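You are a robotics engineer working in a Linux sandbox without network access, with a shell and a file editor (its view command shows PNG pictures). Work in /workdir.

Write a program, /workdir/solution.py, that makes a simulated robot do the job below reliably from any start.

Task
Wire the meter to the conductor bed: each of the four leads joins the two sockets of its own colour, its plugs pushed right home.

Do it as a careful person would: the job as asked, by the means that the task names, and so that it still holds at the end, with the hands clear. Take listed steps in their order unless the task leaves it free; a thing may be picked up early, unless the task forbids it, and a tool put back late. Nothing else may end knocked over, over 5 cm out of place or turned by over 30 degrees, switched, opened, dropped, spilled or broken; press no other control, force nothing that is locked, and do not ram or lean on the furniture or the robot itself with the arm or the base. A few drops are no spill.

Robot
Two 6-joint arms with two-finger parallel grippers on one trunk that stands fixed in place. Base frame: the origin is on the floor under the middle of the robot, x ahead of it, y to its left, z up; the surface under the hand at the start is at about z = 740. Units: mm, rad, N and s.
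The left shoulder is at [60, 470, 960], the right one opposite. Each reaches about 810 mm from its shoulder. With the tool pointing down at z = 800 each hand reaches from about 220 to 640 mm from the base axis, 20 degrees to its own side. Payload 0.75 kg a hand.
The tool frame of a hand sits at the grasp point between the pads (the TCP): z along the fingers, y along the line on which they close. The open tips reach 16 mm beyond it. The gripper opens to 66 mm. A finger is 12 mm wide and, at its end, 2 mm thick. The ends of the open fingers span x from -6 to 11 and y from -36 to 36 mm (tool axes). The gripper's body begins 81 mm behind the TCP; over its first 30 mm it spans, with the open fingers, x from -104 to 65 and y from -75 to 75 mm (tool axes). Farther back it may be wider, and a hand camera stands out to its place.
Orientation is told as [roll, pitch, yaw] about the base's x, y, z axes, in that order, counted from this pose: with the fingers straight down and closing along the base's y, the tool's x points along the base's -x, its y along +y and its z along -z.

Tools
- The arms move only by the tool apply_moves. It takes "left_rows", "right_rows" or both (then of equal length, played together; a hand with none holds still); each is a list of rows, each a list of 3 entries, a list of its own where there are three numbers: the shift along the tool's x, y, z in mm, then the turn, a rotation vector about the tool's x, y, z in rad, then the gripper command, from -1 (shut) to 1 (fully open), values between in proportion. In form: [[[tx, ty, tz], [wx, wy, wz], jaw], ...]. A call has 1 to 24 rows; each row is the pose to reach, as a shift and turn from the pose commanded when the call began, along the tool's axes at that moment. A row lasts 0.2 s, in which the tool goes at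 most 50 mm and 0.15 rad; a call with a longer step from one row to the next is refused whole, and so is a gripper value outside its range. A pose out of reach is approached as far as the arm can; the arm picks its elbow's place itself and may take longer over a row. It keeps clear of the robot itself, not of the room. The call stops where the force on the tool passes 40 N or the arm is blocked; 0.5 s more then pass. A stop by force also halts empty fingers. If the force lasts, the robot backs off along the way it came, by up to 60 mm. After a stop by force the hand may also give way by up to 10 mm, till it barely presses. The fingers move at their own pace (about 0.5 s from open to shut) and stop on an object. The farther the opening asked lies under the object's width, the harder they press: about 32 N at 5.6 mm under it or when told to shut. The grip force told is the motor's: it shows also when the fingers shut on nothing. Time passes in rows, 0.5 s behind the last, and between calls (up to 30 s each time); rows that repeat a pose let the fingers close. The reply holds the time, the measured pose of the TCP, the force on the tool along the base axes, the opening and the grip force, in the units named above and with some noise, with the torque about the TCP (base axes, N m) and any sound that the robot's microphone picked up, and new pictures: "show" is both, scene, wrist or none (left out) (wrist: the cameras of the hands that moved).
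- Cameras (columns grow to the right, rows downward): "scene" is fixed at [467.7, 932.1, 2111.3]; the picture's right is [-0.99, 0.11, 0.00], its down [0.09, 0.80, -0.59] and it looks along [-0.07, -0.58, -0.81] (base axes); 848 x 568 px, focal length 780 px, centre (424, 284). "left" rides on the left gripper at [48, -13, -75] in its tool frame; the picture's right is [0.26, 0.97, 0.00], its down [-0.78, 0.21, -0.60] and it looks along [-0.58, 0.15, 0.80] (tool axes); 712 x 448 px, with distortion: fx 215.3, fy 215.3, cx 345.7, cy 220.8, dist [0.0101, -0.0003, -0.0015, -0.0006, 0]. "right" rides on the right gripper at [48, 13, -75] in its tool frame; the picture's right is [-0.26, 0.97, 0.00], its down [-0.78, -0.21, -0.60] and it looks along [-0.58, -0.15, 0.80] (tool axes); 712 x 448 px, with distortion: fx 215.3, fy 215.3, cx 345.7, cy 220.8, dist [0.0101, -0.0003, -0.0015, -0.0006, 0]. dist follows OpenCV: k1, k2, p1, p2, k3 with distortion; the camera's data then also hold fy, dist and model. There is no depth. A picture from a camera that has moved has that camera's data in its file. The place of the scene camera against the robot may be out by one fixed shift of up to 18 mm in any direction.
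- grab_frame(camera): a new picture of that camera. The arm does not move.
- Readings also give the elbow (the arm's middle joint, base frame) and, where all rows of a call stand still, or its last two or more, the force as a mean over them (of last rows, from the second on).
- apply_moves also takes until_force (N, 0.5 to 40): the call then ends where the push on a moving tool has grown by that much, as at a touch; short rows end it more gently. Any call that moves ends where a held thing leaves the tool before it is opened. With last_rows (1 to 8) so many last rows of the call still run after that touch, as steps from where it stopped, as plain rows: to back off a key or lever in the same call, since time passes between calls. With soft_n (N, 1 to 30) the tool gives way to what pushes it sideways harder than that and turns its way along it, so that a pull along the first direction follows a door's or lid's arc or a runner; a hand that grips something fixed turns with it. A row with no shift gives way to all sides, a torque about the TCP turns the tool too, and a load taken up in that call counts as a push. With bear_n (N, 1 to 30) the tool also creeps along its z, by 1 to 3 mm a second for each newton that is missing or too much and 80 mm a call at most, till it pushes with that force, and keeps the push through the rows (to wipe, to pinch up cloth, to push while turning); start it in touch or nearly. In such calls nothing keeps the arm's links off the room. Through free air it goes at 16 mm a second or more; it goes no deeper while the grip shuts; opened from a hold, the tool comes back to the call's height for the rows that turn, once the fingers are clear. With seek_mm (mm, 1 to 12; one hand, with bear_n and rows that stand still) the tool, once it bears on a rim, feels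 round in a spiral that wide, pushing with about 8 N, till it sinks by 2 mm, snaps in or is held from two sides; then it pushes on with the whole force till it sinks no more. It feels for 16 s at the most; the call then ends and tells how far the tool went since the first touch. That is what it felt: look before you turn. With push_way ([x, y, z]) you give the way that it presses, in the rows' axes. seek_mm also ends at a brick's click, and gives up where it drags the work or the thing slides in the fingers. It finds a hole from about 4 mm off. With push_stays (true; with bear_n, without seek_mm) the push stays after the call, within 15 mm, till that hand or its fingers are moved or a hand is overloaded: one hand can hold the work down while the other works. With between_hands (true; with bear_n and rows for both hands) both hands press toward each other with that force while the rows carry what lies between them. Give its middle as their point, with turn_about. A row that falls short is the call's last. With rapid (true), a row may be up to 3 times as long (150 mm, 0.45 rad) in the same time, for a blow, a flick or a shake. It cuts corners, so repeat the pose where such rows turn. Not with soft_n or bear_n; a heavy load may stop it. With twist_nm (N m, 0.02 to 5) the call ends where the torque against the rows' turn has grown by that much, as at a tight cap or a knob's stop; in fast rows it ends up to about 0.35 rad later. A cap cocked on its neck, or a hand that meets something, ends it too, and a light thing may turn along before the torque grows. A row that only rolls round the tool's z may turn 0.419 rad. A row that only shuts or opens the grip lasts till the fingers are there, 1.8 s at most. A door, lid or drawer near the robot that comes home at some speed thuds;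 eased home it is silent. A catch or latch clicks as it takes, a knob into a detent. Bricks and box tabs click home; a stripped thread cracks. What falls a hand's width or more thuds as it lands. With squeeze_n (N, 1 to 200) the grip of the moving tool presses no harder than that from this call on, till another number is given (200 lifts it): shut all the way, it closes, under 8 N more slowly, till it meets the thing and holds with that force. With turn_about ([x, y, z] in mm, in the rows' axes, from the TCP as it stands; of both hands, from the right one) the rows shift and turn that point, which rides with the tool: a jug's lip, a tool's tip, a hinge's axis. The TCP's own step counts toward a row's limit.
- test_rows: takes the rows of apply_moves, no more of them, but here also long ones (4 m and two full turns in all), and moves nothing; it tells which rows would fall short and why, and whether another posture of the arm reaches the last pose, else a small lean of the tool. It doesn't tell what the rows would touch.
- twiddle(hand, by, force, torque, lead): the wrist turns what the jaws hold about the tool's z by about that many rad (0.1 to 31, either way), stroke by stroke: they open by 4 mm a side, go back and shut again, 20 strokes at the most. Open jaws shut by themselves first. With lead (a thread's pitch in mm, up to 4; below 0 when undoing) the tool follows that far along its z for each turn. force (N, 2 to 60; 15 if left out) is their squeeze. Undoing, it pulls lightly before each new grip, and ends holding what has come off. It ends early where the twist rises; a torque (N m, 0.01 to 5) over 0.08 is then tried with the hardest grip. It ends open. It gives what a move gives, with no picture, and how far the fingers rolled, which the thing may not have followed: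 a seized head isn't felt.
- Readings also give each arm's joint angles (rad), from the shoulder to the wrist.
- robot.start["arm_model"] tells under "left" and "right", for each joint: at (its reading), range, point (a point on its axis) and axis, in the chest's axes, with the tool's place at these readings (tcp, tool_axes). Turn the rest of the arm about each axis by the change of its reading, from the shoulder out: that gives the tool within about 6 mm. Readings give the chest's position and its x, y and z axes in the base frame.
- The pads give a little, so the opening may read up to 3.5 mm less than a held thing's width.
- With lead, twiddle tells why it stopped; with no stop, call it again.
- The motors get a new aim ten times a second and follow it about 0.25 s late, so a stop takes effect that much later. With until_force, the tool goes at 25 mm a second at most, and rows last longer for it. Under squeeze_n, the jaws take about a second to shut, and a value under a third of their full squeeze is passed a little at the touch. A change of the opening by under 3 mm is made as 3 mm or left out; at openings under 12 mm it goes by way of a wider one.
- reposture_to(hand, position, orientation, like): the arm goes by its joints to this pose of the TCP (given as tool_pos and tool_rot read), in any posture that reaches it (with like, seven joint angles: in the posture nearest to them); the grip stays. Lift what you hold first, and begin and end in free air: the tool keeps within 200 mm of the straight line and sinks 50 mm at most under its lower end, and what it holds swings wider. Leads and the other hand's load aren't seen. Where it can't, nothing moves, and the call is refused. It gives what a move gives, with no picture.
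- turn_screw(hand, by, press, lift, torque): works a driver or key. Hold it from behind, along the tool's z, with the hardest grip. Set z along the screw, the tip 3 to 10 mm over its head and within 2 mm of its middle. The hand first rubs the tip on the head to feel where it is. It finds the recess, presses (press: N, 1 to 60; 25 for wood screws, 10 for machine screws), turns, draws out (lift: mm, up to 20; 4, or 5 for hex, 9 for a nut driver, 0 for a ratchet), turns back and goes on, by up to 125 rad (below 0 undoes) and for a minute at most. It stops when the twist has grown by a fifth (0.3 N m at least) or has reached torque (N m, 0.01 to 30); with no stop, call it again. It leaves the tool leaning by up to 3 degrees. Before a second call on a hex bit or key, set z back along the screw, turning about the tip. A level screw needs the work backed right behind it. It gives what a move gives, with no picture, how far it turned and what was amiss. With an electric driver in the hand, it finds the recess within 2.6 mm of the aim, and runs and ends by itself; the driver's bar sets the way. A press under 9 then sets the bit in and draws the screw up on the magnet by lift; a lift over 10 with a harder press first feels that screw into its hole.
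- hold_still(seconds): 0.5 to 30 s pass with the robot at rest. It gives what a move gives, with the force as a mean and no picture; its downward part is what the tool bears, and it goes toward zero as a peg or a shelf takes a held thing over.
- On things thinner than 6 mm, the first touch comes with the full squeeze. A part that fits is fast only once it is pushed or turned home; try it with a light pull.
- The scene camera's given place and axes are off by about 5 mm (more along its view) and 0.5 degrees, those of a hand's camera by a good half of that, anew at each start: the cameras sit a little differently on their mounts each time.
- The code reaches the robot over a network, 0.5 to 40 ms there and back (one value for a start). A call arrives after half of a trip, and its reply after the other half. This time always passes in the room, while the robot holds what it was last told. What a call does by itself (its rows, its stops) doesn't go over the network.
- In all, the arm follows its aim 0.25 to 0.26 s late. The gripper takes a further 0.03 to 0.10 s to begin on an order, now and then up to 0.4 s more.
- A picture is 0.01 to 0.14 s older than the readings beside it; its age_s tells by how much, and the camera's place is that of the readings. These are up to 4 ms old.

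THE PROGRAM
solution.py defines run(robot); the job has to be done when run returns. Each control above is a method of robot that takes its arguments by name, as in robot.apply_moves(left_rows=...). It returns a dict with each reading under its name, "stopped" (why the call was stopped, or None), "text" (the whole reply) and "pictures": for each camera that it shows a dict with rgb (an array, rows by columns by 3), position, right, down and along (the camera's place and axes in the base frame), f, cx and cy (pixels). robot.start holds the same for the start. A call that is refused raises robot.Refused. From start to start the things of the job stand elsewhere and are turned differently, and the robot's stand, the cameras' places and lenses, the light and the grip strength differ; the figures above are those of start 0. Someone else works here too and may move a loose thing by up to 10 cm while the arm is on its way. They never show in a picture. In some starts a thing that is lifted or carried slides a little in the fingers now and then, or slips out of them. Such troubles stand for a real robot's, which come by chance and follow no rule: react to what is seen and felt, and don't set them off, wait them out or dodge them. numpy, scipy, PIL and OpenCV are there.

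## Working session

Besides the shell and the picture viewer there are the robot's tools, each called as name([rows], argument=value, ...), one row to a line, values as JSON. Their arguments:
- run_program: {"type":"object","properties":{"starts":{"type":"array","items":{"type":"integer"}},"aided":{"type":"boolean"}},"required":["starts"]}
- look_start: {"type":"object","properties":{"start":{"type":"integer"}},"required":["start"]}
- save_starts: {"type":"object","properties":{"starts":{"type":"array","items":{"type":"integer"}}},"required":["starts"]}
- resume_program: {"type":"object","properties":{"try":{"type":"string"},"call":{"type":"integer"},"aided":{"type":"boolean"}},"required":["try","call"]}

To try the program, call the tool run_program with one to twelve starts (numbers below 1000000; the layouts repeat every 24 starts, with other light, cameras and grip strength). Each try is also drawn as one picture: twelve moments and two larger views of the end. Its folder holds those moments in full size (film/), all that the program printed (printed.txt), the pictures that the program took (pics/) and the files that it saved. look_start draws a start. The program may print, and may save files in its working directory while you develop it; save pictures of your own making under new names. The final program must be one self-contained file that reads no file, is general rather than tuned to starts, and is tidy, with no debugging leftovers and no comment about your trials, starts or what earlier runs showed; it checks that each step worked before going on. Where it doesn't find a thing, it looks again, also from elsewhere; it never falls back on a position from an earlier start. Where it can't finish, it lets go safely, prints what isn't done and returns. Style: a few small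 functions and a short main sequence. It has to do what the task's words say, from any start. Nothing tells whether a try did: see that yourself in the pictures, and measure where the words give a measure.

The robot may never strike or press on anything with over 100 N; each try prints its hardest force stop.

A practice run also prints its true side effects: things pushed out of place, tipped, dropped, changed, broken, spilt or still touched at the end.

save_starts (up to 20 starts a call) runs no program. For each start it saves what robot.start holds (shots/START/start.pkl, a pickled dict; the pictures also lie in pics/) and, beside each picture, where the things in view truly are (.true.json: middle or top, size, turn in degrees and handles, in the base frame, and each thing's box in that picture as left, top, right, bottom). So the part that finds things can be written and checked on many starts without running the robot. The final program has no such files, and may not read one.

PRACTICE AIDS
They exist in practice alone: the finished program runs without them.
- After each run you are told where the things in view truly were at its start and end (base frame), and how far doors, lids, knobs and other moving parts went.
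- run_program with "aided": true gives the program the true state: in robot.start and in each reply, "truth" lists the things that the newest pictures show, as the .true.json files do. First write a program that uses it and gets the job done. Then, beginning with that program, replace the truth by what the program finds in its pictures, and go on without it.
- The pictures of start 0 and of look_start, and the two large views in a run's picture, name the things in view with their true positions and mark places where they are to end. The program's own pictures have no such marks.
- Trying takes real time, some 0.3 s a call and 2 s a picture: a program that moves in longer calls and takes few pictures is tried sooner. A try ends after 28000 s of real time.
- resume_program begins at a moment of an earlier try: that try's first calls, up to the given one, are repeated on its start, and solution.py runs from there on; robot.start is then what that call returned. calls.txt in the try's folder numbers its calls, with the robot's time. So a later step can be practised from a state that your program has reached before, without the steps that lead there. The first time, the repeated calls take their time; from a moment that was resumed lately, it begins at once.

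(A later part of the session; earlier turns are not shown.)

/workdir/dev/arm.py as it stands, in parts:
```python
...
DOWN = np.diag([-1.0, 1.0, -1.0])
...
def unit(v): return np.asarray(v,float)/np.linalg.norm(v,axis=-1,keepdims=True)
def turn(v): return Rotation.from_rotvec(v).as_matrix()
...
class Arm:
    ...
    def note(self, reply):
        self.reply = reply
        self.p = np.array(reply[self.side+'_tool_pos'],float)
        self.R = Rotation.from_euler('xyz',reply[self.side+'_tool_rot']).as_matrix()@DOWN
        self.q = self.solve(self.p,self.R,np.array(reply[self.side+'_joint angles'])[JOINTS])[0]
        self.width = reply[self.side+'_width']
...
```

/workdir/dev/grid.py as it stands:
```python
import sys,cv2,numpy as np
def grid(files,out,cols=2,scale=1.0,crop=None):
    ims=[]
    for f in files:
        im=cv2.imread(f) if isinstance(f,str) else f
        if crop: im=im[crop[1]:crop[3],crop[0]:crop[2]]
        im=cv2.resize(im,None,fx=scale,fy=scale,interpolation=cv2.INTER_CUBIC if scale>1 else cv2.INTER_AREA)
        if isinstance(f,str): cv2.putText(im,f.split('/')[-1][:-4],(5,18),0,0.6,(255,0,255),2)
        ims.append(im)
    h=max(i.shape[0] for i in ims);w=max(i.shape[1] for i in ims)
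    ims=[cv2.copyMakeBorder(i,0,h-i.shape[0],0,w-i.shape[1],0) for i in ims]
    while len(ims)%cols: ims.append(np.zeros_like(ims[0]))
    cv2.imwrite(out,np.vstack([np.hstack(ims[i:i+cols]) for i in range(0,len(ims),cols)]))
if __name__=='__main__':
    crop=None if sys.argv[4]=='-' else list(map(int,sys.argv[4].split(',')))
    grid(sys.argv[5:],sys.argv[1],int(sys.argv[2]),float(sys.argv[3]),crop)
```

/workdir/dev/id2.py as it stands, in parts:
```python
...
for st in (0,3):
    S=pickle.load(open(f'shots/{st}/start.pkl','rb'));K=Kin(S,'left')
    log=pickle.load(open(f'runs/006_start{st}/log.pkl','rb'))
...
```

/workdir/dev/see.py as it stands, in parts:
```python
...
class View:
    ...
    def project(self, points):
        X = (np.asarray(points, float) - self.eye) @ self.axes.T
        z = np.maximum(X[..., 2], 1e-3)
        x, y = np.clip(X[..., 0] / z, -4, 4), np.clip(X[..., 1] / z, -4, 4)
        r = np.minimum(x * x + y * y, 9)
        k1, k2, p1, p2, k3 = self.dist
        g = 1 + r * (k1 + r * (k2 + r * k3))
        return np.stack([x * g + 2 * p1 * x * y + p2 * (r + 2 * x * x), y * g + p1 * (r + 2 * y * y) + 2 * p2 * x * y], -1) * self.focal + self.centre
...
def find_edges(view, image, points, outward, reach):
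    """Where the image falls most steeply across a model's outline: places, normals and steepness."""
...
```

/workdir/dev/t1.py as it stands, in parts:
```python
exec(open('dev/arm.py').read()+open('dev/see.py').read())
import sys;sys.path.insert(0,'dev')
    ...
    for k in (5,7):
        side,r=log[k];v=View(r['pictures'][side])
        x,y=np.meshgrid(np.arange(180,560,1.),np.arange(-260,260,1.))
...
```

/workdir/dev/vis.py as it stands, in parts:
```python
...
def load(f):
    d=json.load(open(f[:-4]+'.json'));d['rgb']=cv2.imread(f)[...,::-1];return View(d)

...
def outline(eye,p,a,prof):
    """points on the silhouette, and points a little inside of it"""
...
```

View /workdir/view/a.png

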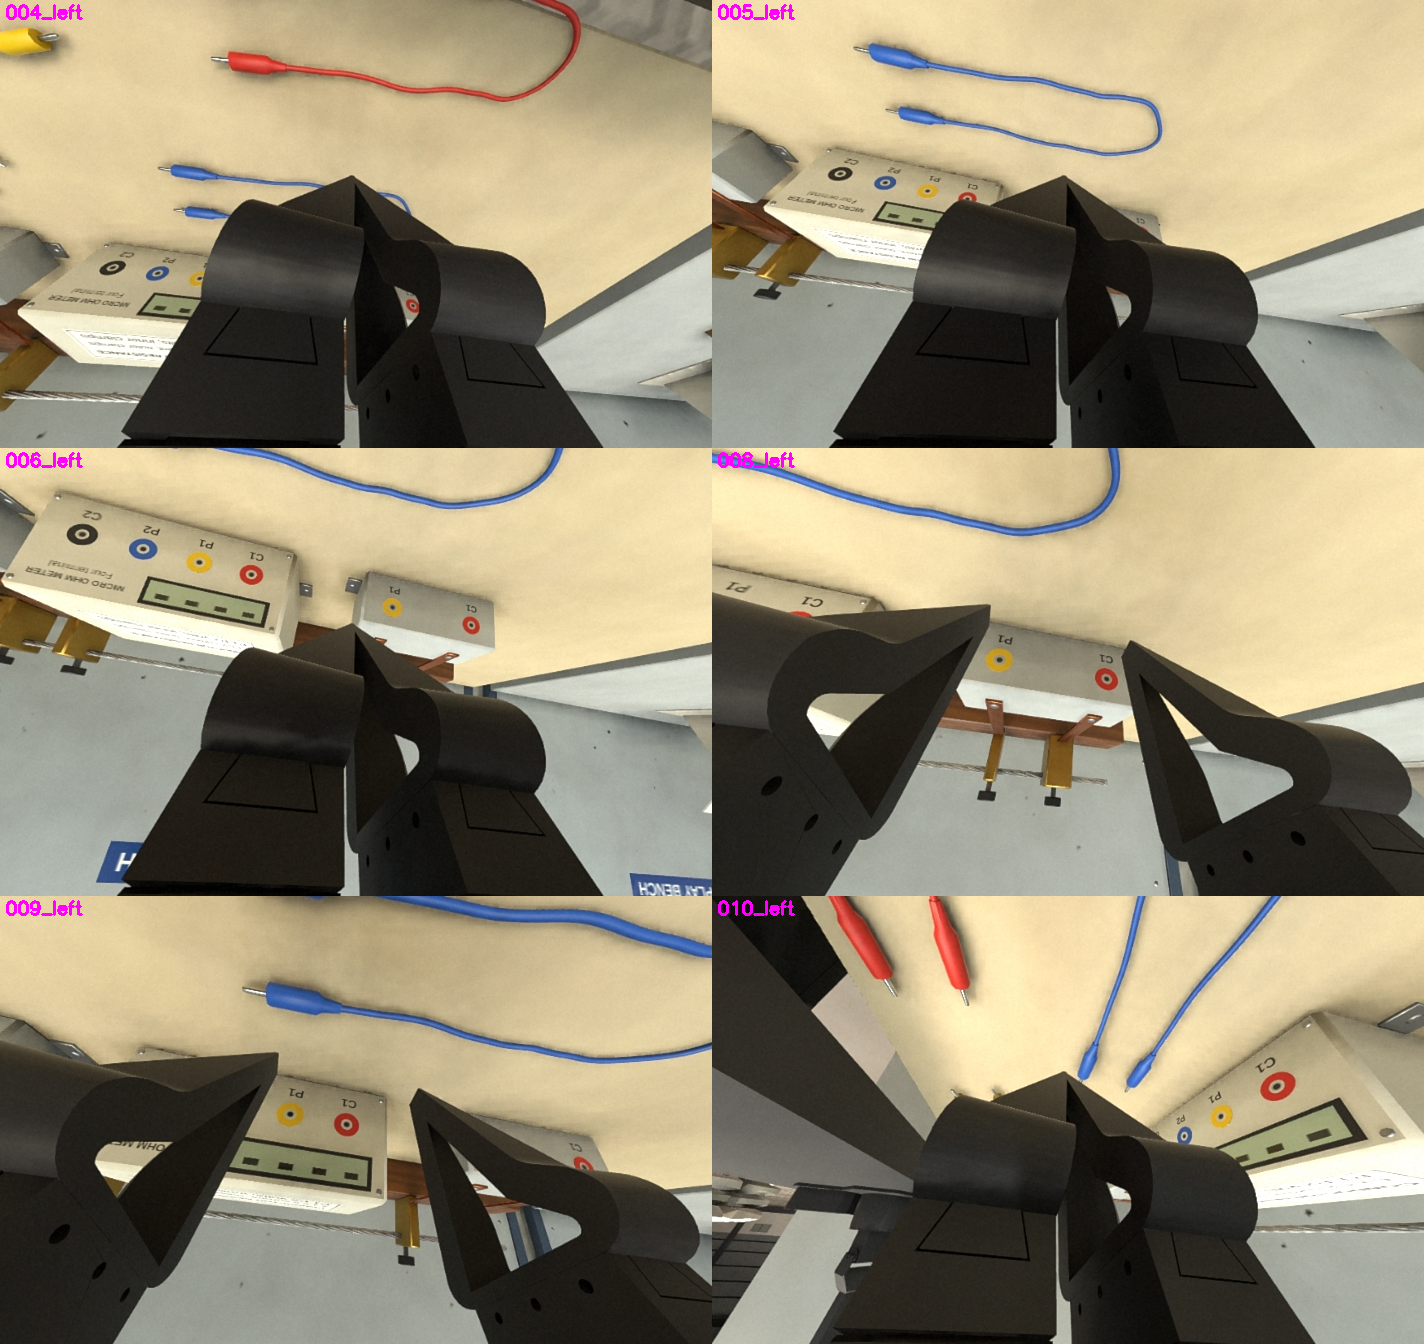

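View /workdir/start0/pics/000_scene.png

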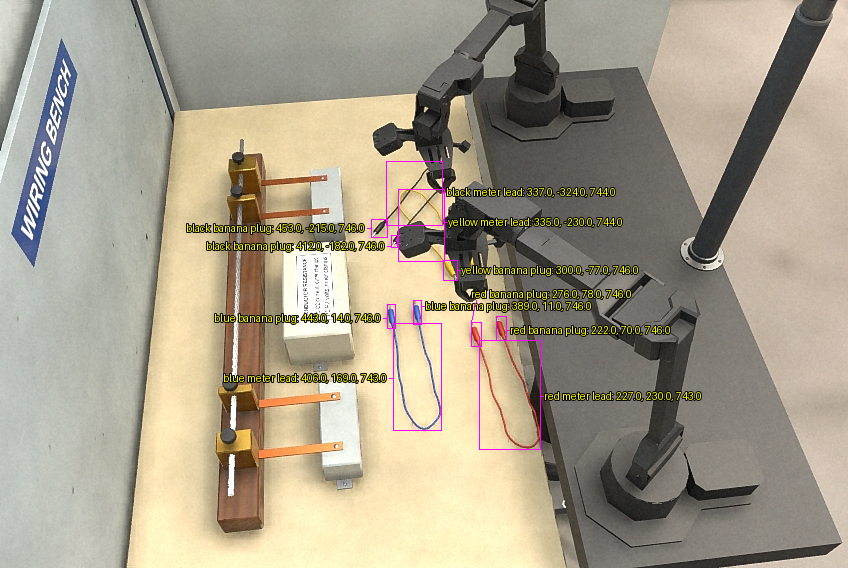

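```bash
cd /workdir && ls runs/005_start0/pics/*.png; python3 dev/grid.py view/a.png 2 2.0 170,60,520,330 $(ls runs/005_start0/pics/*left.png | tail -6)
```

```text
runs/005_start0/pics/000_left.png
runs/005_start0/pics/000_right.png
runs/005_start0/pics/000_scene.png
runs/005_start0/pics/004_left.png
runs/005_start0/pics/005_left.png
runs/005_start0/pics/006_left.png
runs/005_start0/pics/014_left.png
runs/005_start0/pics/015_left.png
runs/005_start0/pics/016_left.png
runs/005_start0/pics/017_left.png
runs/005_start0/pics/019_left.png
runs/005_start0/pics/019_scene.png
runs/005_start0/pics/020_left.png
runs/005_start0/pics/021_right.png
```

View /workdir/view/a.png

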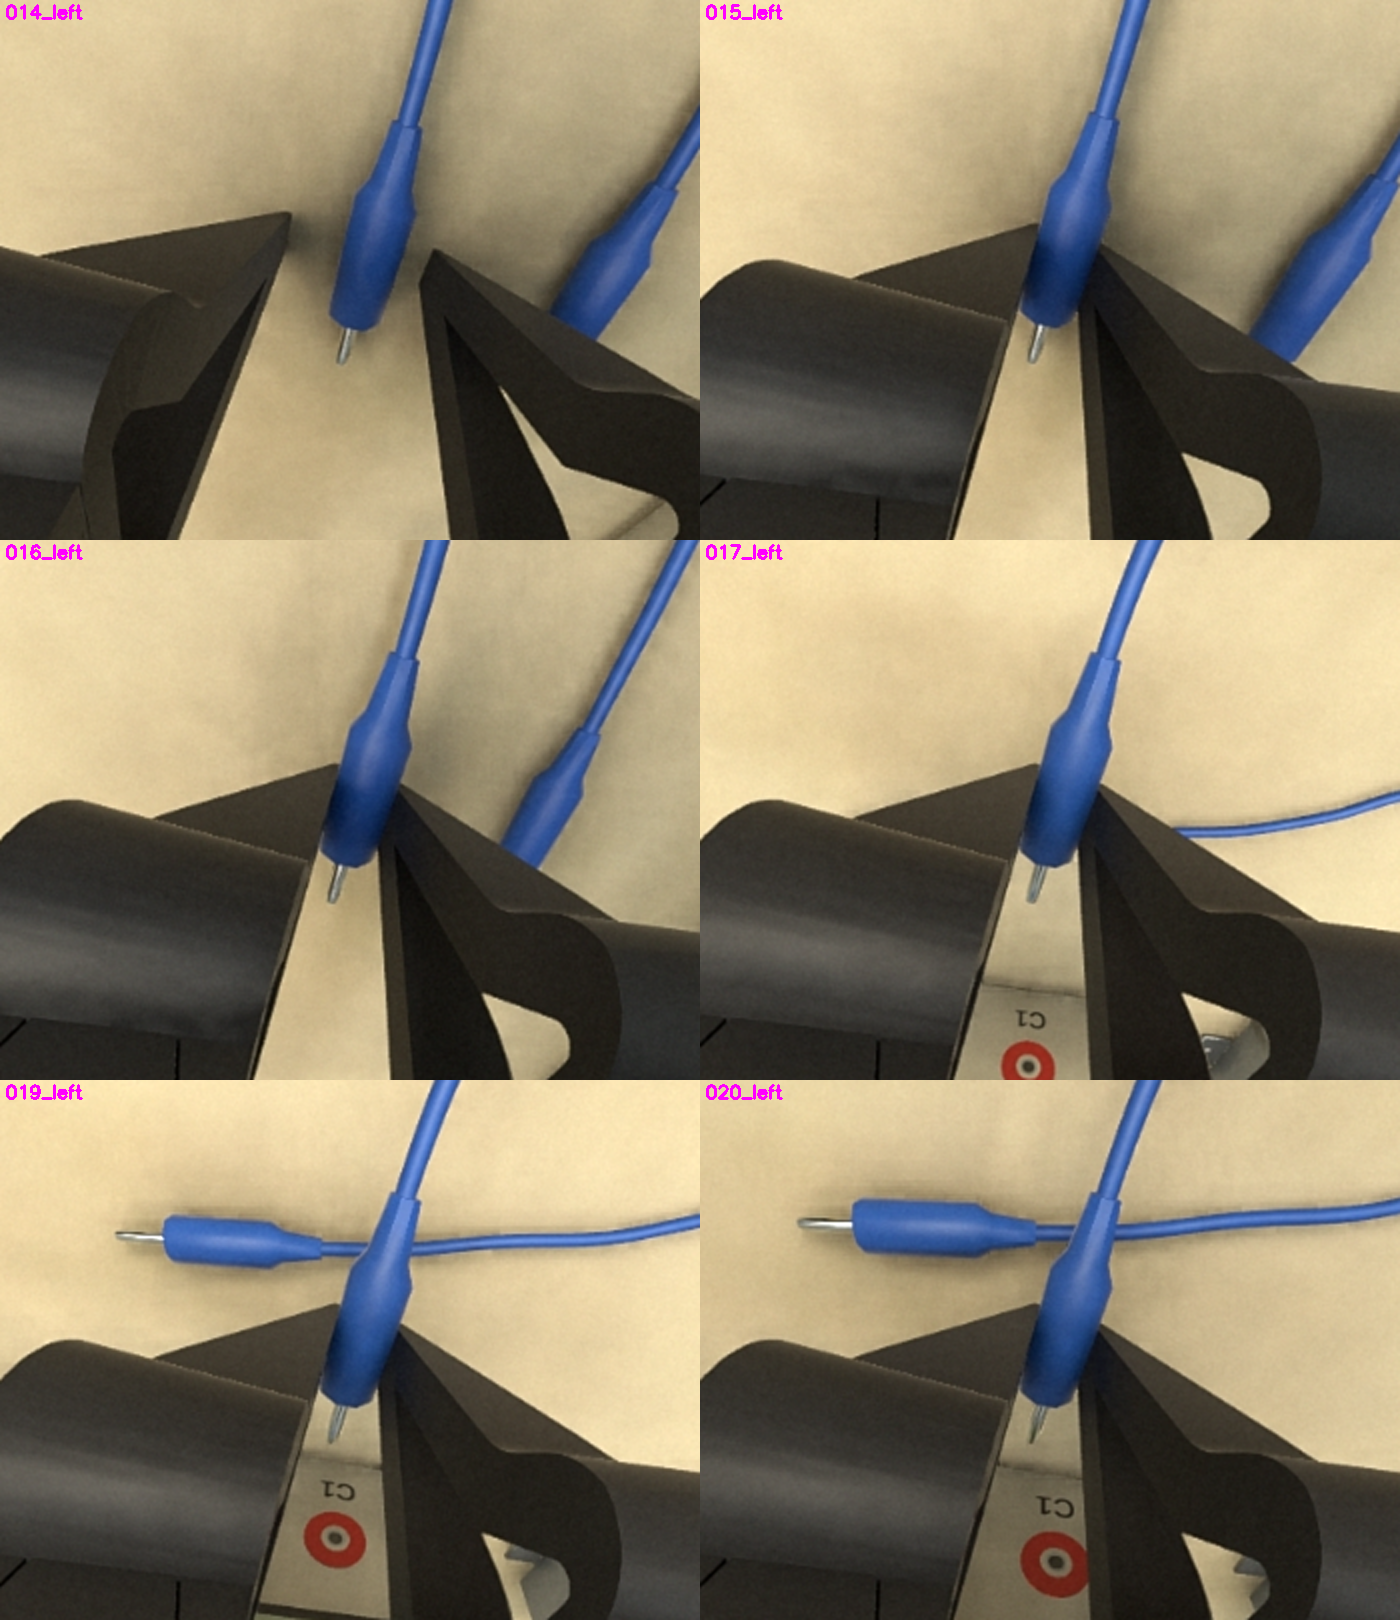

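```bash
cd /workdir && time python3 dev/t2.py
```

```text
[-1.07 -6.96  8.65 -0.78 12.73  7.16] 0.47149526958078114
[-1.34 -8.89  8.46  0.51 12.69  8.67] 0.264680842941199
[-1.23 -9.28  8.49  0.67 12.59  9.19] 0.22158480069365127
[-1.13 -9.39  8.48  0.85 12.64  9.23] 0.1800139175472614
[[-0.45 -0.07 -0.92]
 [ 0.4   0.31  0.37]] [[3.06 1.75 3.55]
 [1.92 2.16 3.31]] [[6.29 4.17 8.18]
 [4.49 4.85 8.14]]
[-0.27 -0.15 -0.1  -0.04  0.1   0.22  0.43  0.22  0.87  1.06  0.02  0.04 -0.02 -0.06 -0.07  0.01  0.   -0.04  0.02 -0.02 -0.14 -0.2  -0.23 -0.09  0.03  0.01  0.02  0.14  0.11  0.18  0.6   0.42  0.36
  0.04 -0.03  0.02 -0.03 -0.01 -0.    0.01 -0.01  0.    0.03 -0.07 -0.12 -0.17]
real	0m23.618s
user	0m29.515s
sys	0m0.578s
```

View /workdir/view/a.png

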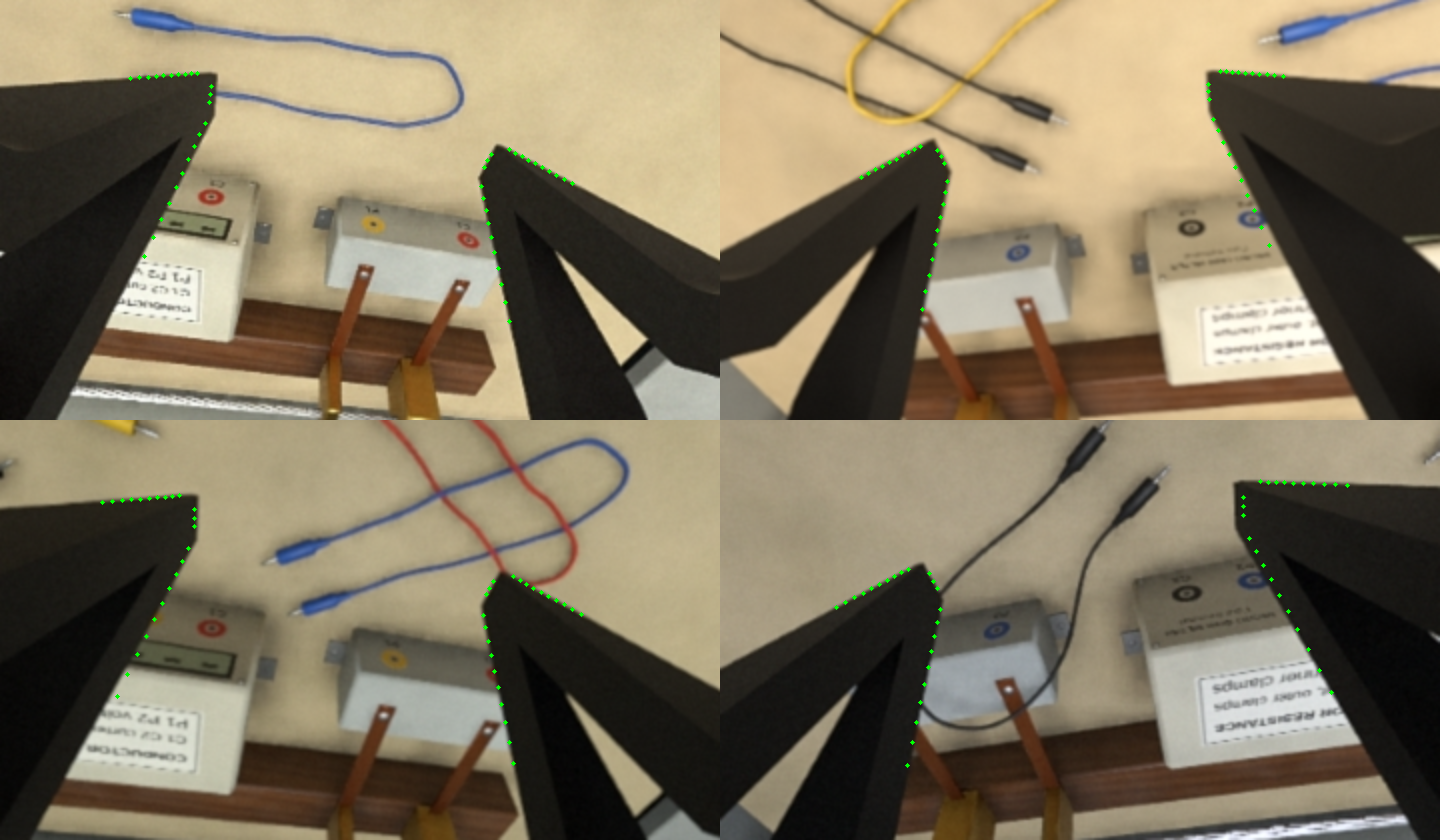

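```bash
cd /workdir && cat > dev/t2.py <<'E'
exec(open('dev/arm.py').read()+open('dev/see.py').read())
import sys;sys.path.insert(0,'dev')
from grid import grid
np.set_printoptions(precision=2,suppress=True,linewidth=200)
V=[]
for st in range(24):
    S=pickle.load(open(f'shots/{st}/start.pkl','rb'))
    for side in('left','right'):
        v=View(S['pictures'][side]);R=Rotation.from_euler('xyz',S[side+'_tool_rot']).as_matrix()@DOWN
        v.eye=R.T@(v.eye-S[side+'_tool_pos']);v.axes=v.axes@R;v.dark=-np.minimum(v.tone.max(2),0.55);V.append(v)
def model(g):
    L=[((g[0],0,16),(g[1],g[6],-24),(-1,-1,0),np.linspace(.08,.95,12)),((g[2],g[3],16),(g[4],g[5],-4),(0.5,1,1),np.linspace(.15,.95,10)),((g[0],0,16),(g[2],0,16),(0,0,1),np.linspace(.3,.7,3))]
    P=[];N=[]
    for s in(-1,1):
        for a,b,n,t in L:
            a,b=np.array(a,float),np.array(b,float);P.append((a+t[:,None]*(b-a)+[0,33,0])*[1,s,1]);N.append(np.tile(np.array(n)*[1,s,1],(len(t),1)))
    P=np.vstack(P);N=np.vstack(N).astype(float);D=np.vstack([np.tile(unit(np.array(b,float)-a)*[1,s,1],(len(t),1)) for s in(-1,1) for a,b,n,t in L])
    return P,N,D
def normals(v,P,N,D,off):
    M=unit(np.cross(D,P+off-v.eye));return M*np.sign((M*N).sum(1))[:,None]
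x=np.r_[-1.5,-15,8.3,1,12.6,9.5,0,np.zeros(len(V)*6)]
def put(P,o): return P@turn(o[3:]/100).T+o[:3]
from scipy.sparse import lil_matrix
n=50;sp=lil_matrix(((n+6)*len(V),len(x)));sp[:,:7]=1
for i in range(len(V)): sp[i*(n+6):(i+1)*(n+6),7+6*i:13+6*i]=1
for reach in(20,14,8,4,3,2):
    P,N,D=model(x[:7]);E=[]
    for i,v in enumerate(V):
        off=x[7+6*i:13+6*i];E.append(find_edges(v,v.dark,put(P,off),normals(v,P,N,D,off[:3]),reach))
    def res(x):
        P,_,_=model(x[:7]);O=x[7:].reshape(-1,6)
        return np.concatenate([np.r_[((v.project(put(P,O[i]))-E[i][0])*E[i][1]).sum(1),O[i,:3]*0.03,O[i,3:]*0.03] for i,v in enumerate(V)])
    r=least_squares(res,x,loss='soft_l1',f_scale=reach/6,max_nfev=25,jac_sparsity=sp);x=r.x;print(x[:7],np.median(abs(r.fun)))
O=x[7:].reshape(-1,2,6);print(O.mean(0),O.std(0),abs(O).max(0),sep='\n');F=r.fun.reshape(48,n+6)[:,:n];print(np.median(F,0));print(np.mean(abs(F),1))
ims=[]
for i in (0,1,22,23):
    v=V[i];im=cv2.resize(v.rgb[120:330,170:530,::-1].astype(np.uint8),None,fx=2,fy=2)
    for u in v.project(put(model(x[:7])[0],x[7+6*i:13+6*i])): cv2.circle(im,tuple(((u-[170,120])*2+.5).astype(int).tolist()),2,(0,255,0),-1)
    ims.append(im)
grid(ims,'view/a.png',2,1)
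E
time python3 dev/t2.py
```

```text
[ -0.13 -27.38   8.84   4.05  10.    19.34   8.13] 0.16933199704473678
[ -0.76 -22.63   7.85   4.75  10.53  16.37   7.22] 0.11840080025280147
[ -1.47 -16.91   7.17   5.03  10.98  13.99   4.31] 0.10808679246293837
[ -1.52 -17.2    7.34   4.39  11.09  13.49   4.48] 0.10223810553661095
[ -1.51 -17.43   7.35   4.34  11.07  13.63   4.63] 0.0982850928087812
[ -1.5  -17.73   7.36   4.33  11.06  13.79   4.81] 0.09578917565726663
[[-0.43  0.49 -0.6   0.7  -0.89  0.07]
 [ 0.45 -0.19  0.64 -0.55 -0.3   0.04]]
[[3.16 1.85 3.63 0.4  0.54 0.41]
 [1.92 2.16 3.17 0.5  0.45 0.36]]
[[6.61 4.46 8.74 1.72 1.78 1.43]
 [4.16 3.94 8.04 1.38 1.1  0.84]]
[ 0.09  0.03 -0.01 -0.06 -0.12 -0.15 -0.03 -0.01  0.07  0.06  0.06  0.02 -0.02  0.01  0.01  0.03  0.03  0.02  0.02  0.02 -0.02 -0.02  0.   -0.    0.01  0.18  0.08 -0.   -0.05 -0.03 -0.12 -0.03  0.07
  0.07  0.07  0.03 -0.03  0.05 -0.02 -0.01  0.    0.01  0.01  0.02 -0.   -0.04 -0.02 -0.03 -0.01 -0.01]
[0.14 0.13 0.28 0.17 0.09 0.23 0.28 0.23 0.09 0.18 0.14 0.16 0.15 0.1  0.16 0.16 0.21 0.11 0.39 0.16 0.2  0.14 0.18 0.19 0.24 0.13 0.12 0.1  0.14 0.17 0.18 0.16 0.18 0.22 0.2  0.1  0.1  0.09 0.18
 0.22 0.14 0.14 0.19 0.15 0.19 0.13 0.15 0.12]
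real	0m10.808s
user	0m10.179s
sys	0m0.514s
```

View /workdir/view/a.png

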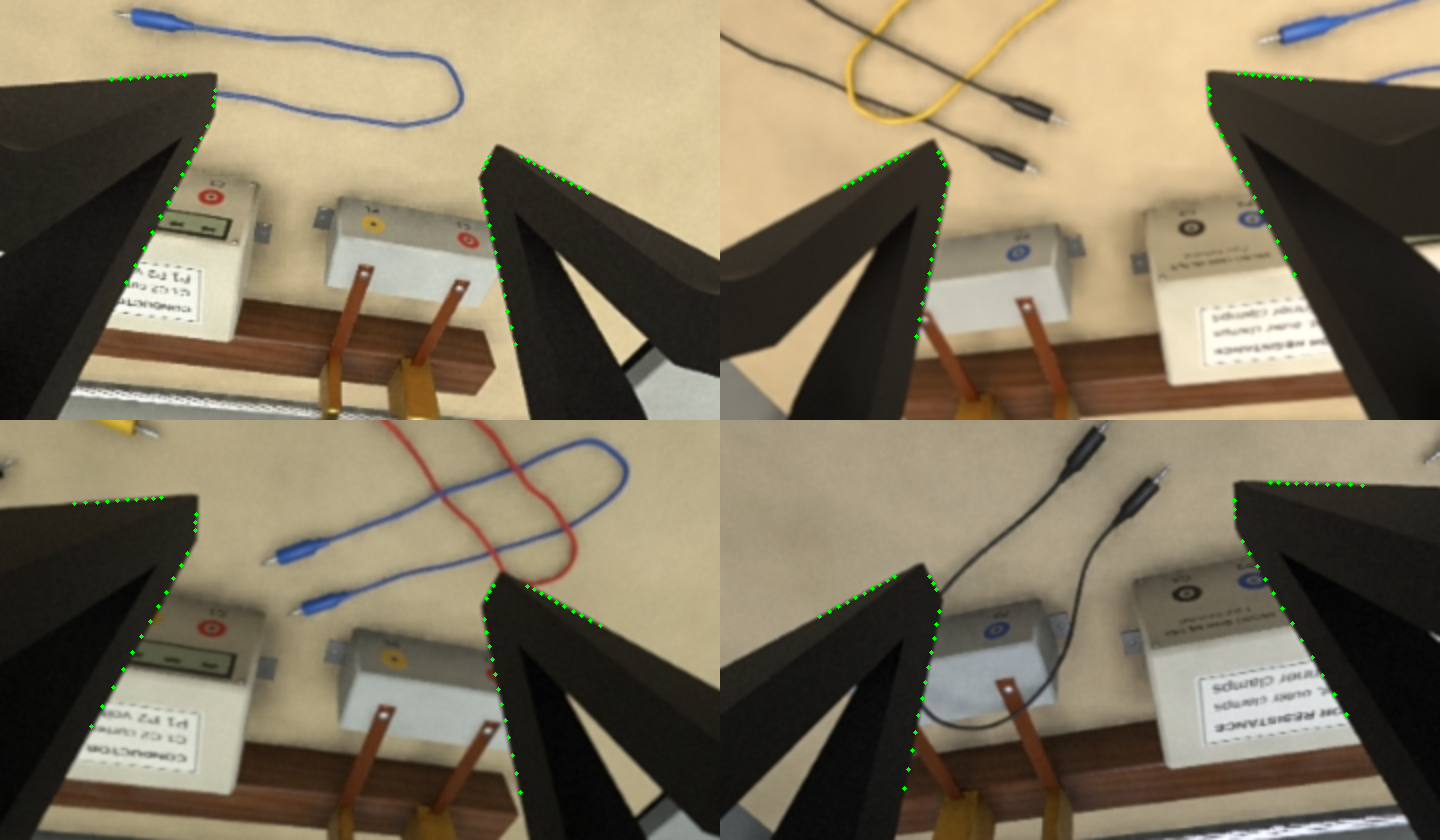

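```bash
cd /workdir && cat > dev/see.py <<'E'
from scipy import ndimage
from collections import namedtuple
TABLE = 740.0
UP = np.array([0.0, 0.0, 1.0])
COLOURS = ("blue", "black", "red", "yellow")
PIN, BARREL = 16.0, 6.4
PLUG = np.array([(0, BARREL), (-29.5, BARREL), (-32.5, 4.2), (-44, 2.7)])
RING = (9.25, 4.2)
FINGER = np.array([(x, out, z) for x, z, outs in [(-1.5, 16, (0, 2)), (8, 16, (0, 2)), (-27, -40, (0, 27)), (20, -20, (0, 20)), (27, -38, (0, 32)), (20, -60, (0, 36)), (-20, -60, (0, 36))] for out in outs], float)
FINGER_EDGES = np.array([[(-17.7, 4.8, -24), (-1.5, 0, 16)], [(0, 0, 16), (6, 0, 16)], [(7.4, 4.3, 16), (11.1, 13.8, -4)]])
Thing = namedtuple("Thing", "colour at way quality")

def heading(yaw, pitch=0.0):
    return np.stack(np.broadcast_arrays(np.cos(yaw) * np.cos(pitch), np.sin(yaw) * np.cos(pitch), np.sin(pitch)), -1)
def angles(way):
    return np.arctan2(way[1], way[0]), np.arcsin(way[2])
def lattice(*ranges):
    return np.stack(np.meshgrid(*ranges, indexing="ij"), -1).reshape(-1, len(ranges)).astype(float)
def lookup(image, uv):
    return ndimage.map_coordinates(image, [uv[..., 1], uv[..., 0]], order=1)

class View:
    def __init__(self, picture, p, R, width, shift):
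        self.p, self.R, self.width = p, R, width
        self.eye = np.array(picture["position"], float) - R @ shift
        self.axes = Rotation.from_matrix(np.array([picture[k] for k in ("right", "down", "along")], float)).as_matrix()
        self.focal = np.array([picture["f"], picture.get("fy", picture["f"])])
        self.centre = np.array([picture["cx"], picture["cy"]])
        self.dist = np.array(picture.get("dist", np.zeros(5)), float)
        self.rgb = rgb = np.asarray(picture["rgb"], float)
        free = np.ones(rgb.shape[:2], np.uint8)
        for side in (-1, 1):
            corners = self.project(p + ((FINGER + [0, width / 2, 0]) * [1, side, 1]) @ R.T)
            cv2.fillConvexPoly(free, cv2.convexHull(corners.round().astype(np.int32)), 0)
        self.free = cv2.erode(free, np.ones((5, 5)), borderValue=0).astype(float)
        uv = self.project(lattice(np.arange(230, 500, 4), np.arange(-500, 500, 4), [TABLE]))
        seen = rgb[tuple(uv[lookup(self.free, uv) > 0.5].astype(int).T[::-1])]
        table = np.median(seen[seen.sum(1) > 0.75 * np.percentile(seen.sum(1), 95)], 0)
        r, g, b = tone = np.moveaxis(rgb / table, 2, 0)
        top = tone.max(0)
        self.tint = {"blue": b - r, "red": r - g, "yellow": g - b, "black": -np.minimum(top, 0.7)}
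        self.mask = {c: np.clip(self.tint[c] / np.maximum(top, 0.4) / 0.35 - 0.7, 0, 1) for c in COLOURS}
        self.mask["black"] = np.clip((0.62 - top) / 0.25, 0, 1) * (1 - np.max(list(self.mask.values()), 0))
    def project(self, points):
        X = (np.asarray(points, float) - self.eye) @ self.axes.T
        z = np.maximum(X[..., 2], 1e-3)
        x, y = np.clip(X[..., 0] / z, -4, 4), np.clip(X[..., 1] / z, -4, 4)
        r = np.minimum(x * x + y * y, 9)
        k1, k2, p1, p2, k3 = self.dist
        g = 1 + r * (k1 + r * (k2 + r * k3))
        return np.stack([x * g + 2 * p1 * x * y + p2 * (r + 2 * x * x), y * g + p1 * (r + 2 * y * y) + 2 * p2 * x * y], -1) * self.focal + self.centre
    def match(self, colour, inside, outside):
        """How well the colour fills the inside points and spares the outside ones, from -1 to 1."""
        score = 0
        for points, sign in ((inside, 1), (outside, -1)):
            uv = self.project(points)
            score += sign * (lookup((self.mask[colour] - 0.5) * self.free, uv)).mean(-1)
        return score

def find_edges(image, uv, along, reach):
    normal = along[:, ::-1] * [-1, 1]
    steps = np.arange(-reach - 3, reach + 3.1, 0.25)
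    line = uv[:, None] + steps[:, None] * normal[:, None]
    cut = sum(lookup(image, line + k * along[:, None]) for k in (-1, 0, 1)) / 3
    fall = -4 * ndimage.gaussian_filter1d(cut, 3, axis=1, order=1)
    rows, best = np.arange(len(uv)), np.argmax(fall[:, 12:-12], 1) + 12
    a, b, c = (fall[rows, best + k] for k in (-1, 0, 1))
    shift = steps[best] + 0.25 * np.clip(0.5 * (a - c) / np.minimum(a - 2 * b + c, -1e-6), -1, 1)
    return uv + shift[:, None] * normal, normal, b

def fit(view, colour, outline, start, spread, reaches, prior=None, masked=True):
    x, prior = np.array(start, float), np.array(start if prior is None else prior, float)
    for reach in reaches:
        points, ways = outline(x)
        uv = view.project(points)
        found, normal, steep = find_edges(view.tint[colour], uv, unit(view.project(points + 0.1 * ways) - uv), reach)
        seen = np.minimum(lookup(view.free, found), lookup(view.free, uv)) > 0.9 if masked else steep > -1
        if seen.sum() < 8:
            return x, 0.0
        used = seen & (steep > max(0.015, 0.25 * np.percentile(steep[seen], 80)))
        miss = lambda x: ((view.project(outline(x)[0]) - found) * normal).sum(1)
        soften = lambda r: r / (1 + (r / (0.2 * reach)) ** 2) ** 0.25
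        x = least_squares(lambda x: np.r_[soften(miss(x)[used]), 0.4 * (x - prior) / spread], x, x_scale=spread, max_nfev=12).x
    view.last = (view.project(outline(x)[0]), found, used, miss(x))
    return x, (used & (abs(miss(x)) < 0.8)).sum() / max(seen.sum(), 0.5 * len(seen))

def finger_outline(view, shift):
    t = np.linspace(0.12, 0.92, 8)[:, None, None]
    a, b = FINGER_EDGES[:, 0], FINGER_EDGES[:, 1]
    points, ways = (a + t * (b - a) + [0, view.width / 2, 0]).reshape(-1, 3), np.tile(unit(b - a), (len(t), 1))
    return view.p + (np.r_[points, points * [1, -1, 1]] + shift) @ view.R.T, -np.r_[ways, -ways * [1, -1, 1]] @ view.R.T

def plug_outline(eye, at, way):
    s = np.r_[np.linspace(-2.5, -28, 12), -30.3, -31.5, np.linspace(-34.5, -42, 5)]
    radius = np.interp(-s, -PLUG[:, 0], PLUG[:, 1])
    slope = (radius - np.interp(0.1 - s, -PLUG[:, 0], PLUG[:, 1])) / 0.1
    side = unit(np.cross(way, eye - at))
    front = np.cross(side, way)
    ahead = (eye - at) @ way
    cos = np.clip((radius + slope * (ahead - s)) / ((eye - at) @ front), -0.95, 0.95)[:, None]
    points, ways = [], []
    for sign in (-1, 1):
        out = cos * front + sign * np.sqrt(1 - cos ** 2) * side
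        points.append(at + s[:, None] * way + radius[:, None] * out)
        ways.append(sign * (way + slope[:, None] * out))
    arc = np.radians([-55, -45, -35, -25, 25, 35, 45, 55])[:, None]
    front = front if ahead < 0 else -front
    points.append(at + BARREL * (np.cos(arc) * front + np.sin(arc) * side))
    ways.append(np.sin(arc) * front - np.cos(arc) * side)
    return np.vstack(points), -np.vstack(ways)

def plug_match(view, colour, at, way):
    side = unit(np.cross(way, view.eye - at))
    inside = [(s, t) for s in (-3, -10, -17, -24) for t in (-4, 0, 4)] + [(s, 0) for s in (-33, -38, -43, -48)]
    outside = [(s, t) for s in (-3, -13, -23) for t in (-10, 10)] + [(s, t) for s in (-37, -44) for t in (-7, 7)] + [(s, t) for s in (9, 14) for t in (-4, 4)] + [(22, 0)]
    return view.match(colour, *(at[:, None] + np.array(marks) @ np.stack([way, side], 1) for marks in (inside, outside)))

def lying_plugs(view, colour, spots):
    """The plugs of a colour that lie on the table at any of the spots."""
    around = lattice((-2.5, 2.5), (-2.5, 2.5), [0])
    spots = spots[lookup(view.mask[colour] * view.free, view.project(spots[:, None] + around)).min(1) > 0.6]
    if not len(spots):
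        return []
    ways = heading(np.arange(0, 2 * np.pi, np.pi / 16))
    scores = np.array([plug_match(view, colour, spots + 15 * way, np.tile(way, (len(spots), 1))) for way in ways])
    plugs = []
    while scores.max() > 0.55:
        w, k = np.unravel_index(scores.argmax(), scores.shape)
        x, quality = fit(view, colour, lambda x: plug_outline(view.eye, x[:3], heading(*x[3:])),
                         [*spots[k] + 15 * ways[w], *angles(ways[w])], [15, 15, 15, 0.5, 0.05], (6, 4, 2, 2))
        plugs.append(Thing(colour, x[:3], heading(*x[3:]), (round(quality,2), round(scores.max(),2))))
        offset = spots - spots[k]
        scores[:, (abs(offset @ ways[w]) < 25) & (abs(offset @ np.cross(UP, ways[w])) < 8)] = 0
    return plugs

def ring_points(at, way, radius, count=24):
    side = unit(np.cross(UP, way))
    turns = np.arange(count)[:, None] * 2 * np.pi / count
    out = np.cos(turns) * side + np.sin(turns) * np.cross(way, side)
    return at + radius * out, np.cross(way, out)

def ring_outline(at, way, swell):
    outer, inner = ring_points(at, way, RING[0] + swell, 32), ring_points(at, way, RING[1] - swell, 16)
    return np.r_[outer[0], inner[0]], np.r_[-outer[1], inner[1]]

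def find_ring(view, colour, spots, way):
    spots = spots[lookup(view.free, view.project(spots)) > 0.5]
    if not len(spots):
        return None
    inside = ring_points(spots[:, None], way, 6.7, 12)[0]
    outside = np.concatenate([ring_points(spots[:, None], way, 12.5, 12)[0], ring_points(spots[:, None], way, 3, 4)[0]], 1)
    scores = view.match(colour, inside, outside)
    x, quality = fit(view, colour, lambda x: ring_outline(x[:3], heading(*x[3:5]), x[5]),
                     [*spots[scores.argmax()], *angles(way), 0], [15, 15, 15, 0.1, 0.1, 0.3], (4, 3, 2))
    view.swell=x[5]
    return Thing(colour, x[:3], heading(*x[3:5]), (round(quality,2), round(scores.max(),2)))
E
cat > dev/util.py <<'E'
import sys;sys.path.insert(0,'dev')
from grid import grid
np.set_printoptions(precision=2,suppress=True,linewidth=200)
def mkview(r,side,shift=np.zeros(3)):
    R=Rotation.from_euler('xyz',r[side+'_tool_rot']).as_matrix()@DOWN
    return View(r['pictures'][side],np.array(r[side+'_tool_pos']),R,r[side+'_width'],shift)
def calib(r,side):
    v=mkview(r,side);x,q=fit(v,'black',lambda x:finger_outline(v,x),np.zeros(3),[10,10,10],(20,12,6,3,2),masked=False);return x,q
def draw(v,lasts,crop=None,scale=1,mask=True):
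    im=v.rgb[...,::-1].astype(np.uint8).copy()
    if mask:
        for c in cv2.findContours(v.free.astype(np.uint8),cv2.RETR_LIST,cv2.CHAIN_APPROX_NONE)[0]: cv2.polylines(im,[c],True,(255,255,0),1)
    x0,y0,x1,y1=crop or (0,0,712,448);im=cv2.resize(im[y0:y1,x0:x1],None,fx=scale,fy=scale,interpolation=cv2.INTER_CUBIC)
    for uv,found,used,miss in lasts:
        for u,ok in zip(uv,used): cv2.circle(im,tuple((((u-[x0,y0]+.5)*scale-.5)*4).round().astype(int).tolist()),4 if scale<2 else 6,(0,255,0) if ok else (255,0,255),-1,cv2.LINE_AA,2)
    return im
E
cat > dev/t3.py <<'E'
for f in('arm','see','util'): exec(open(f'dev/{f}.py').read())
import time
for st in range(24):
    S=pickle.load(open(f'shots/{st}/start.pkl','rb'))
    print(st,[calib(S,s) for s in('left','right')])
S=pickle.load(open('shots/0/start.pkl','rb'));L=pickle.load(open('runs/008_start0/log.pkl','rb'))
print(L[0][1]['truth'][:3])
ims=[]
for side,r in L[:6]:
    t=time.time();v=mkview(r,side,calib(S,side)[0]);la=[]
    for c in COLOURS:
        for p in lying_plugs(v,c,lattice(np.arange(195,540,2),np.arange(-450,450,2),[746.5])): print(p);
        ring=find_ring(v,c,lattice([490,520,550],np.arange(-150,400,2),np.arange(765,806,2)),heading(0));print('  ring',ring,v.swell);la.append(v.last)
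    print(time.time()-t)
    ims.append(draw(v,la))
grid(ims,'view/a.png',2,1)
E
python3 dev/t3.py
```

```text
0 [(array([-0.12,  0.22,  0.04]), np.float64(0.9375)), (array([-0.63, -0.39,  4.4 ]), np.float64(0.75))]
1 [(array([ 6.24, -3.74, -5.71]), np.float64(0.6458333333333334)), (array([ 2.76,  1.48, -2.75]), np.float64(1.0))]
2 [(array([-1.95,  3.9 , -2.21]), np.float64(1.0)), (array([ 2.55, -2.37, -2.09]), np.float64(0.9583333333333334))]
3 [(array([-2.33,  0.84, -0.93]), np.float64(0.9166666666666666)), (array([-0.61, -2.18,  8.57]), np.float64(0.9583333333333334))]
4 [(array([ 0.91, -0.23,  0.17]), np.float64(1.0)), (array([-2.32,  0.37,  4.9 ]), np.float64(0.9583333333333334))]
5 [(array([ 1.72, -0.68, -3.87]), np.float64(0.9375)), (array([0.47, 3.95, 2.45]), np.float64(1.0))]
6 [(array([-3.95,  2.34,  1.06]), np.float64(0.9583333333333334)), (array([ 1.55, -3.73, -3.3 ]), np.float64(1.0))]
7 [(array([ 0.4 , -0.79,  0.21]), np.float64(1.0)), (array([ 2.1 ,  1.49, -2.33]), np.float64(0.9583333333333334))]
8 [(array([-0.66, -0.83,  3.54]), np.float64(0.9166666666666666)), (array([-0.19, -3.88,  0.73]), np.float64(0.5625))]
9 [(array([-2.4 ,  0.13,  0.36]), np.float64(0.9166666666666666)), (array([ 0.73, -0.78,  1.79]), np.float64(0.9583333333333334))]
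10 [(array([-5.46,  1.37,  1.85]), np.float64(0.9583333333333334)), (array([ 0.33, -0.28,  1.53]), np.float64(1.0))]
11 [(array([ 1.4 , -1.43, -7.11]), np.float64(1.0)), (array([ 4.26,  2.48, -6.37]), np.float64(0.9583333333333334))]
12 [(array([ 2.25, -0.44, -1.19]), np.float64(0.9583333333333334)), (array([-0.27,  0.46,  0.47]), np.float64(0.9375))]
13 [(array([ 2.56,  1.64, -2.72]), np.float64(1.0)), (array([-3.65, -0.93,  3.49]), np.float64(1.0))]
14 [(array([-3.12, -1.06,  2.16]), np.float64(0.9791666666666666)), (array([ 1.01,  3.34, -0.23]), np.float64(1.0))]
15 [(array([-0.67, -0.18, -2.81]), np.float64(1.0)), (array([ 2.99, -1.27, -2.62]), np.float64(0.9375))]
16 [(array([0.69, 0.42, 1.05]), np.float64(0.9375)), (array([-0.28,  2.19, -0.33]), np.float64(0.9166666666666666))]
17 [(array([ 5.81, -1.33, -6.37]), np.float64(1.0)), (array([ 0.79, -1.95, -1.17]), np.float64(0.9791666666666666))]
18 [(array([ 1.13,  1.94, -2.43]), np.float64(1.0)), (array([-0.47, -2.72,  0.36]), np.float64(0.6041666666666666))]
19 [(array([ 0.24, -0.64,  1.24]), np.float64(1.0)), (array([-0.88, -0.53,  4.3 ]), np.float64(1.0))]
20 [(array([-0.05,  3.23, -0.44]), np.float64(0.9791666666666666)), (array([-0.63,  2.72,  1.36]), np.float64(0.9791666666666666))]
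21 [(array([-3.97, -0.46,  7.88]), np.float64(0.875)), (array([ 3.87, -1.14,  2.81]), np.float64(0.9791666666666666))]
22 [(array([-6.74,  1.5 ,  1.27]), np.float64(0.9791666666666666)), (array([-1.63, -2.07,  2.66]), np.float64(0.9791666666666666))]
23 [(array([-5.09,  4.42,  9.27]), np.float64(0.9375)), (array([-2.74,  1.67,  5.46]), np.float64(0.9791666666666666))]
[{'name': 'blue meter lead', 'centre': [406.0, 169.0, 743.0], 'corners': [[387.0, 45.0, 746.0], [441.0, 48.0, 746.0], [414.0, 277.0, 742.0], [377.0, 265.0, 742.0]], 'top_z': 746.0}, {'name': 'blue banana plug', 'centre': [389.0, 11.0, 746.0], 'size': [13.0, 13.0, 48.0], 'yaw': 97.0, 'tilt': 90, 'foot_top_z': [740.0, 753.0]}, {'name': 'blue banana plug', 'centre': [443.0, 14.0, 746.0], 'size': [13.0, 13.0, 48.0], 'yaw': 143.0, 'tilt': 90, 'foot_top_z': [740.0, 753.0]}]
Thing(colour='blue', at=array([386.01,   1.92, 739.08]), way=array([ 0.11, -0.99,  0.  ]), quality=(np.float64(0.32), np.float64(0.79)))
  ring Thing(colour='blue', at=array([547.58, -93.63, 799.19]), way=array([ 1., -0.,  0.]), quality=(np.float64(0.09), np.float64(0.04))) -0.00021281568510296274
  ring Thing(colour='black', at=array([ 567.81, -166.49,  756.44]), way=array([ 1.  , -0.01, -0.01]), quality=(np.float64(0.33), np.float64(0.32))) -0.024453090378912065
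Thing(colour='red', at=array([285.78,  63.6 , 735.63]), way=array([ 0.22, -0.98,  0.01]), quality=(np.float64(0.39), np.float64(0.97)))
Thing(colour='red', at=array([283.94, 123.83, 715.  ]), way=array([0.12, 0.99, 0.02]), quality=(np.float64(0.22), np.float64(0.58)))
  ring Thing(colour='red', at=array([550., -92., 801.]), way=array([1., 0., 0.]), quality=(np.float64(0.0), np.float64(0.04))) 0.0
Thing(colour='yellow', at=array([306.18, -68.04, 748.15]), way=array([-0.39,  0.92,  0.  ]), quality=(np.float64(0.22), np.float64(0.79)))
  ring Thing(colour='yellow', at=array([551.27, -90.81, 802.24]), way=array([ 1.  , -0.01,  0.  ]), quality=(np.float64(0.12), np.float64(0.04))) 0.005254663441811758
0.9964504241943359
Thing(colour='blue', at=array([395.34,  -3.06, 745.57]), way=array([ 0.23, -0.97,  0.  ]), quality=(np.float64(0.15), np.float64(0.98)))
Thing(colour='blue', at=array([442.34, -23.74, 758.47]), way=array([-0.24, -0.97, -0.01]), quality=(np.float64(0.17), np.float64(0.98)))
Thing(colour='blue', at=array([411.13,  68.67, 738.4 ]), way=array([0.15, 0.99, 0.01]), quality=(np.float64(0.09), np.float64(0.57)))
  ring Thing(colour='blue', at=array([513.76, -10.42, 796.12]), way=array([ 0.99,  0.03, -0.13]), quality=(np.float64(1.0), np.float64(0.9))) 0.8121333966417034
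  ring Thing(colour='black', at=array([487.64, -32.26, 815.47]), way=array([ 1.  ,  0.  , -0.01]), quality=(np.float64(1.0), np.float64(0.97))) -0.20924394587837017
  ring Thing(colour='red', at=array([490.,  36., 767.]), way=array([1., 0., 0.]), quality=(np.float64(0.0), np.float64(0.05))) 0.0
  ring Thing(colour='yellow', at=array([490.,  36., 767.]), way=array([1., 0., 0.]), quality=(np.float64(0.0), np.float64(0.05))) 0.0
0.754786491394043
  ring Thing(colour='blue', at=array([497.67,   3.83, 805.95]), way=array([ 1.  ,  0.03, -0.03]), quality=(np.float64(0.92), np.float64(0.95))) 0.08484205063082893
  ring Thing(colour='black', at=array([492.27, -31.69, 810.67]), way=array([ 1.  , -0.  , -0.01]), quality=(np.float64(1.0), np.float64(0.92))) -0.15559577605651956
  ring Thing(colour='red', at=array([488.53, 302.24, 801.28]), way=array([ 1.  ,  0.03, -0.02]), quality=(np.float64(1.0), np.float64(0.99))) 0.06134612043561782
  ring Thing(colour='yellow', at=array([492.06,  49.22, 807.9 ]), way=array([ 1.  ,  0.01, -0.02]), quality=(np.float64(1.0), np.float64(0.98))) 0.016630679372201813
0.7027952671051025
  ring Thing(colour='blue', at=array([502.39, 229.08, 792.38]), way=array([ 1.  , -0.03,  0.09]), quality=(np.float64(0.23), np.float64(0.04))) 0.9272768429637079
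  ring Thing(colour='black', at=array([481.05, 238.59, 784.58]), way=array([ 0.99, -0.13, -0.1 ]), quality=(np.float64(0.4), np.float64(0.29))) -0.43948655577005025
  ring Thing(colour='red', at=array([493.99, 318.76, 797.36]), way=array([ 1.  ,  0.03, -0.02]), quality=(np.float64(1.0), np.float64(0.97))) 0.0356584256418496
  ring Thing(colour='yellow', at=array([495.51, 236.64, 799.24]), way=array([ 1.  ,  0.03, -0.01]), quality=(np.float64(1.0), np.float64(0.98))) -0.0204602030565711
0.5948982238769531
Thing(colour='blue', at=array([450.9 ,  -4.5 , 735.02]), way=array([ 0.18, -0.98, -0.02]), quality=(np.float64(0.11), np.float64(1.0)))
  ring Thing(colour='blue', at=array([490., 358., 775.]), way=array([1., 0., 0.]), quality=(np.float64(0.0), np.float64(0.06))) 0.0
  ring Thing(colour='black', at=array([522.97,  94.75, 816.25]), way=array([ 1.  ,  0.01, -0.  ]), quality=(np.float64(0.29), np.float64(0.43))) -0.60064534424051
  ring Thing(colour='red', at=array([494.5,  72.3, 796.9]), way=array([ 1.  ,  0.02, -0.01]), quality=(np.float64(1.0), np.float64(1.0))) 0.018624871596749137
  ring Thing(colour='yellow', at=array([496.16,  31.27, 797.35]), way=array([ 1.  ,  0.02, -0.01]), quality=(np.float64(1.0), np.float64(0.99))) 0.01607519375729657
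0.6492393016815186
Thing(colour='blue', at=array([431.  ,  -4.64, 740.98]), way=array([-0.08, -1.  ,  0.01]), quality=(np.float64(0.24), np.float64(0.9)))
Thing(colour='blue', at=array([376.57, -32.97, 759.12]), way=array([-0.2 , -0.98, -0.01]), quality=(0.0, np.float64(0.77)))
  ring Thing(colour='blue', at=array([532.97,  33.56, 792.77]), way=array([ 1.  , -0.05, -0.07]), quality=(np.float64(0.18), np.float64(0.05))) 0.25988806252482166
  ring Thing(colour='black', at=array([541.16,  88.07, 804.33]), way=array([ 0.99, -0.05,  0.11]), quality=(np.float64(0.27), np.float64(0.41))) -0.22596916618271148
Thing(colour='red', at=array([269.64,  46.99, 722.16]), way=array([ 0.26, -0.97,  0.02]), quality=(np.float64(0.26), np.float64(0.92)))
Thing(colour='red', at=array([219.67,  52.67, 740.12]), way=array([ 0.21, -0.98,  0.01]), quality=(np.float64(0.23), np.float64(0.9)))
  ring Thing(colour='red', at=array([490.42,  95.39, 800.32]), way=array([ 1.  ,  0.01, -0.04]), quality=(np.float64(1.0), np.float64(1.0))) 0.0023388592680371615
  ring Thing(colour='yellow', at=array([492.36,  53.77, 800.03]), way=array([ 1.  ,  0.02, -0.04]), quality=(np.float64(1.0), np.float64(0.87))) 0.023227571053403433
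0.9200146198272705
```

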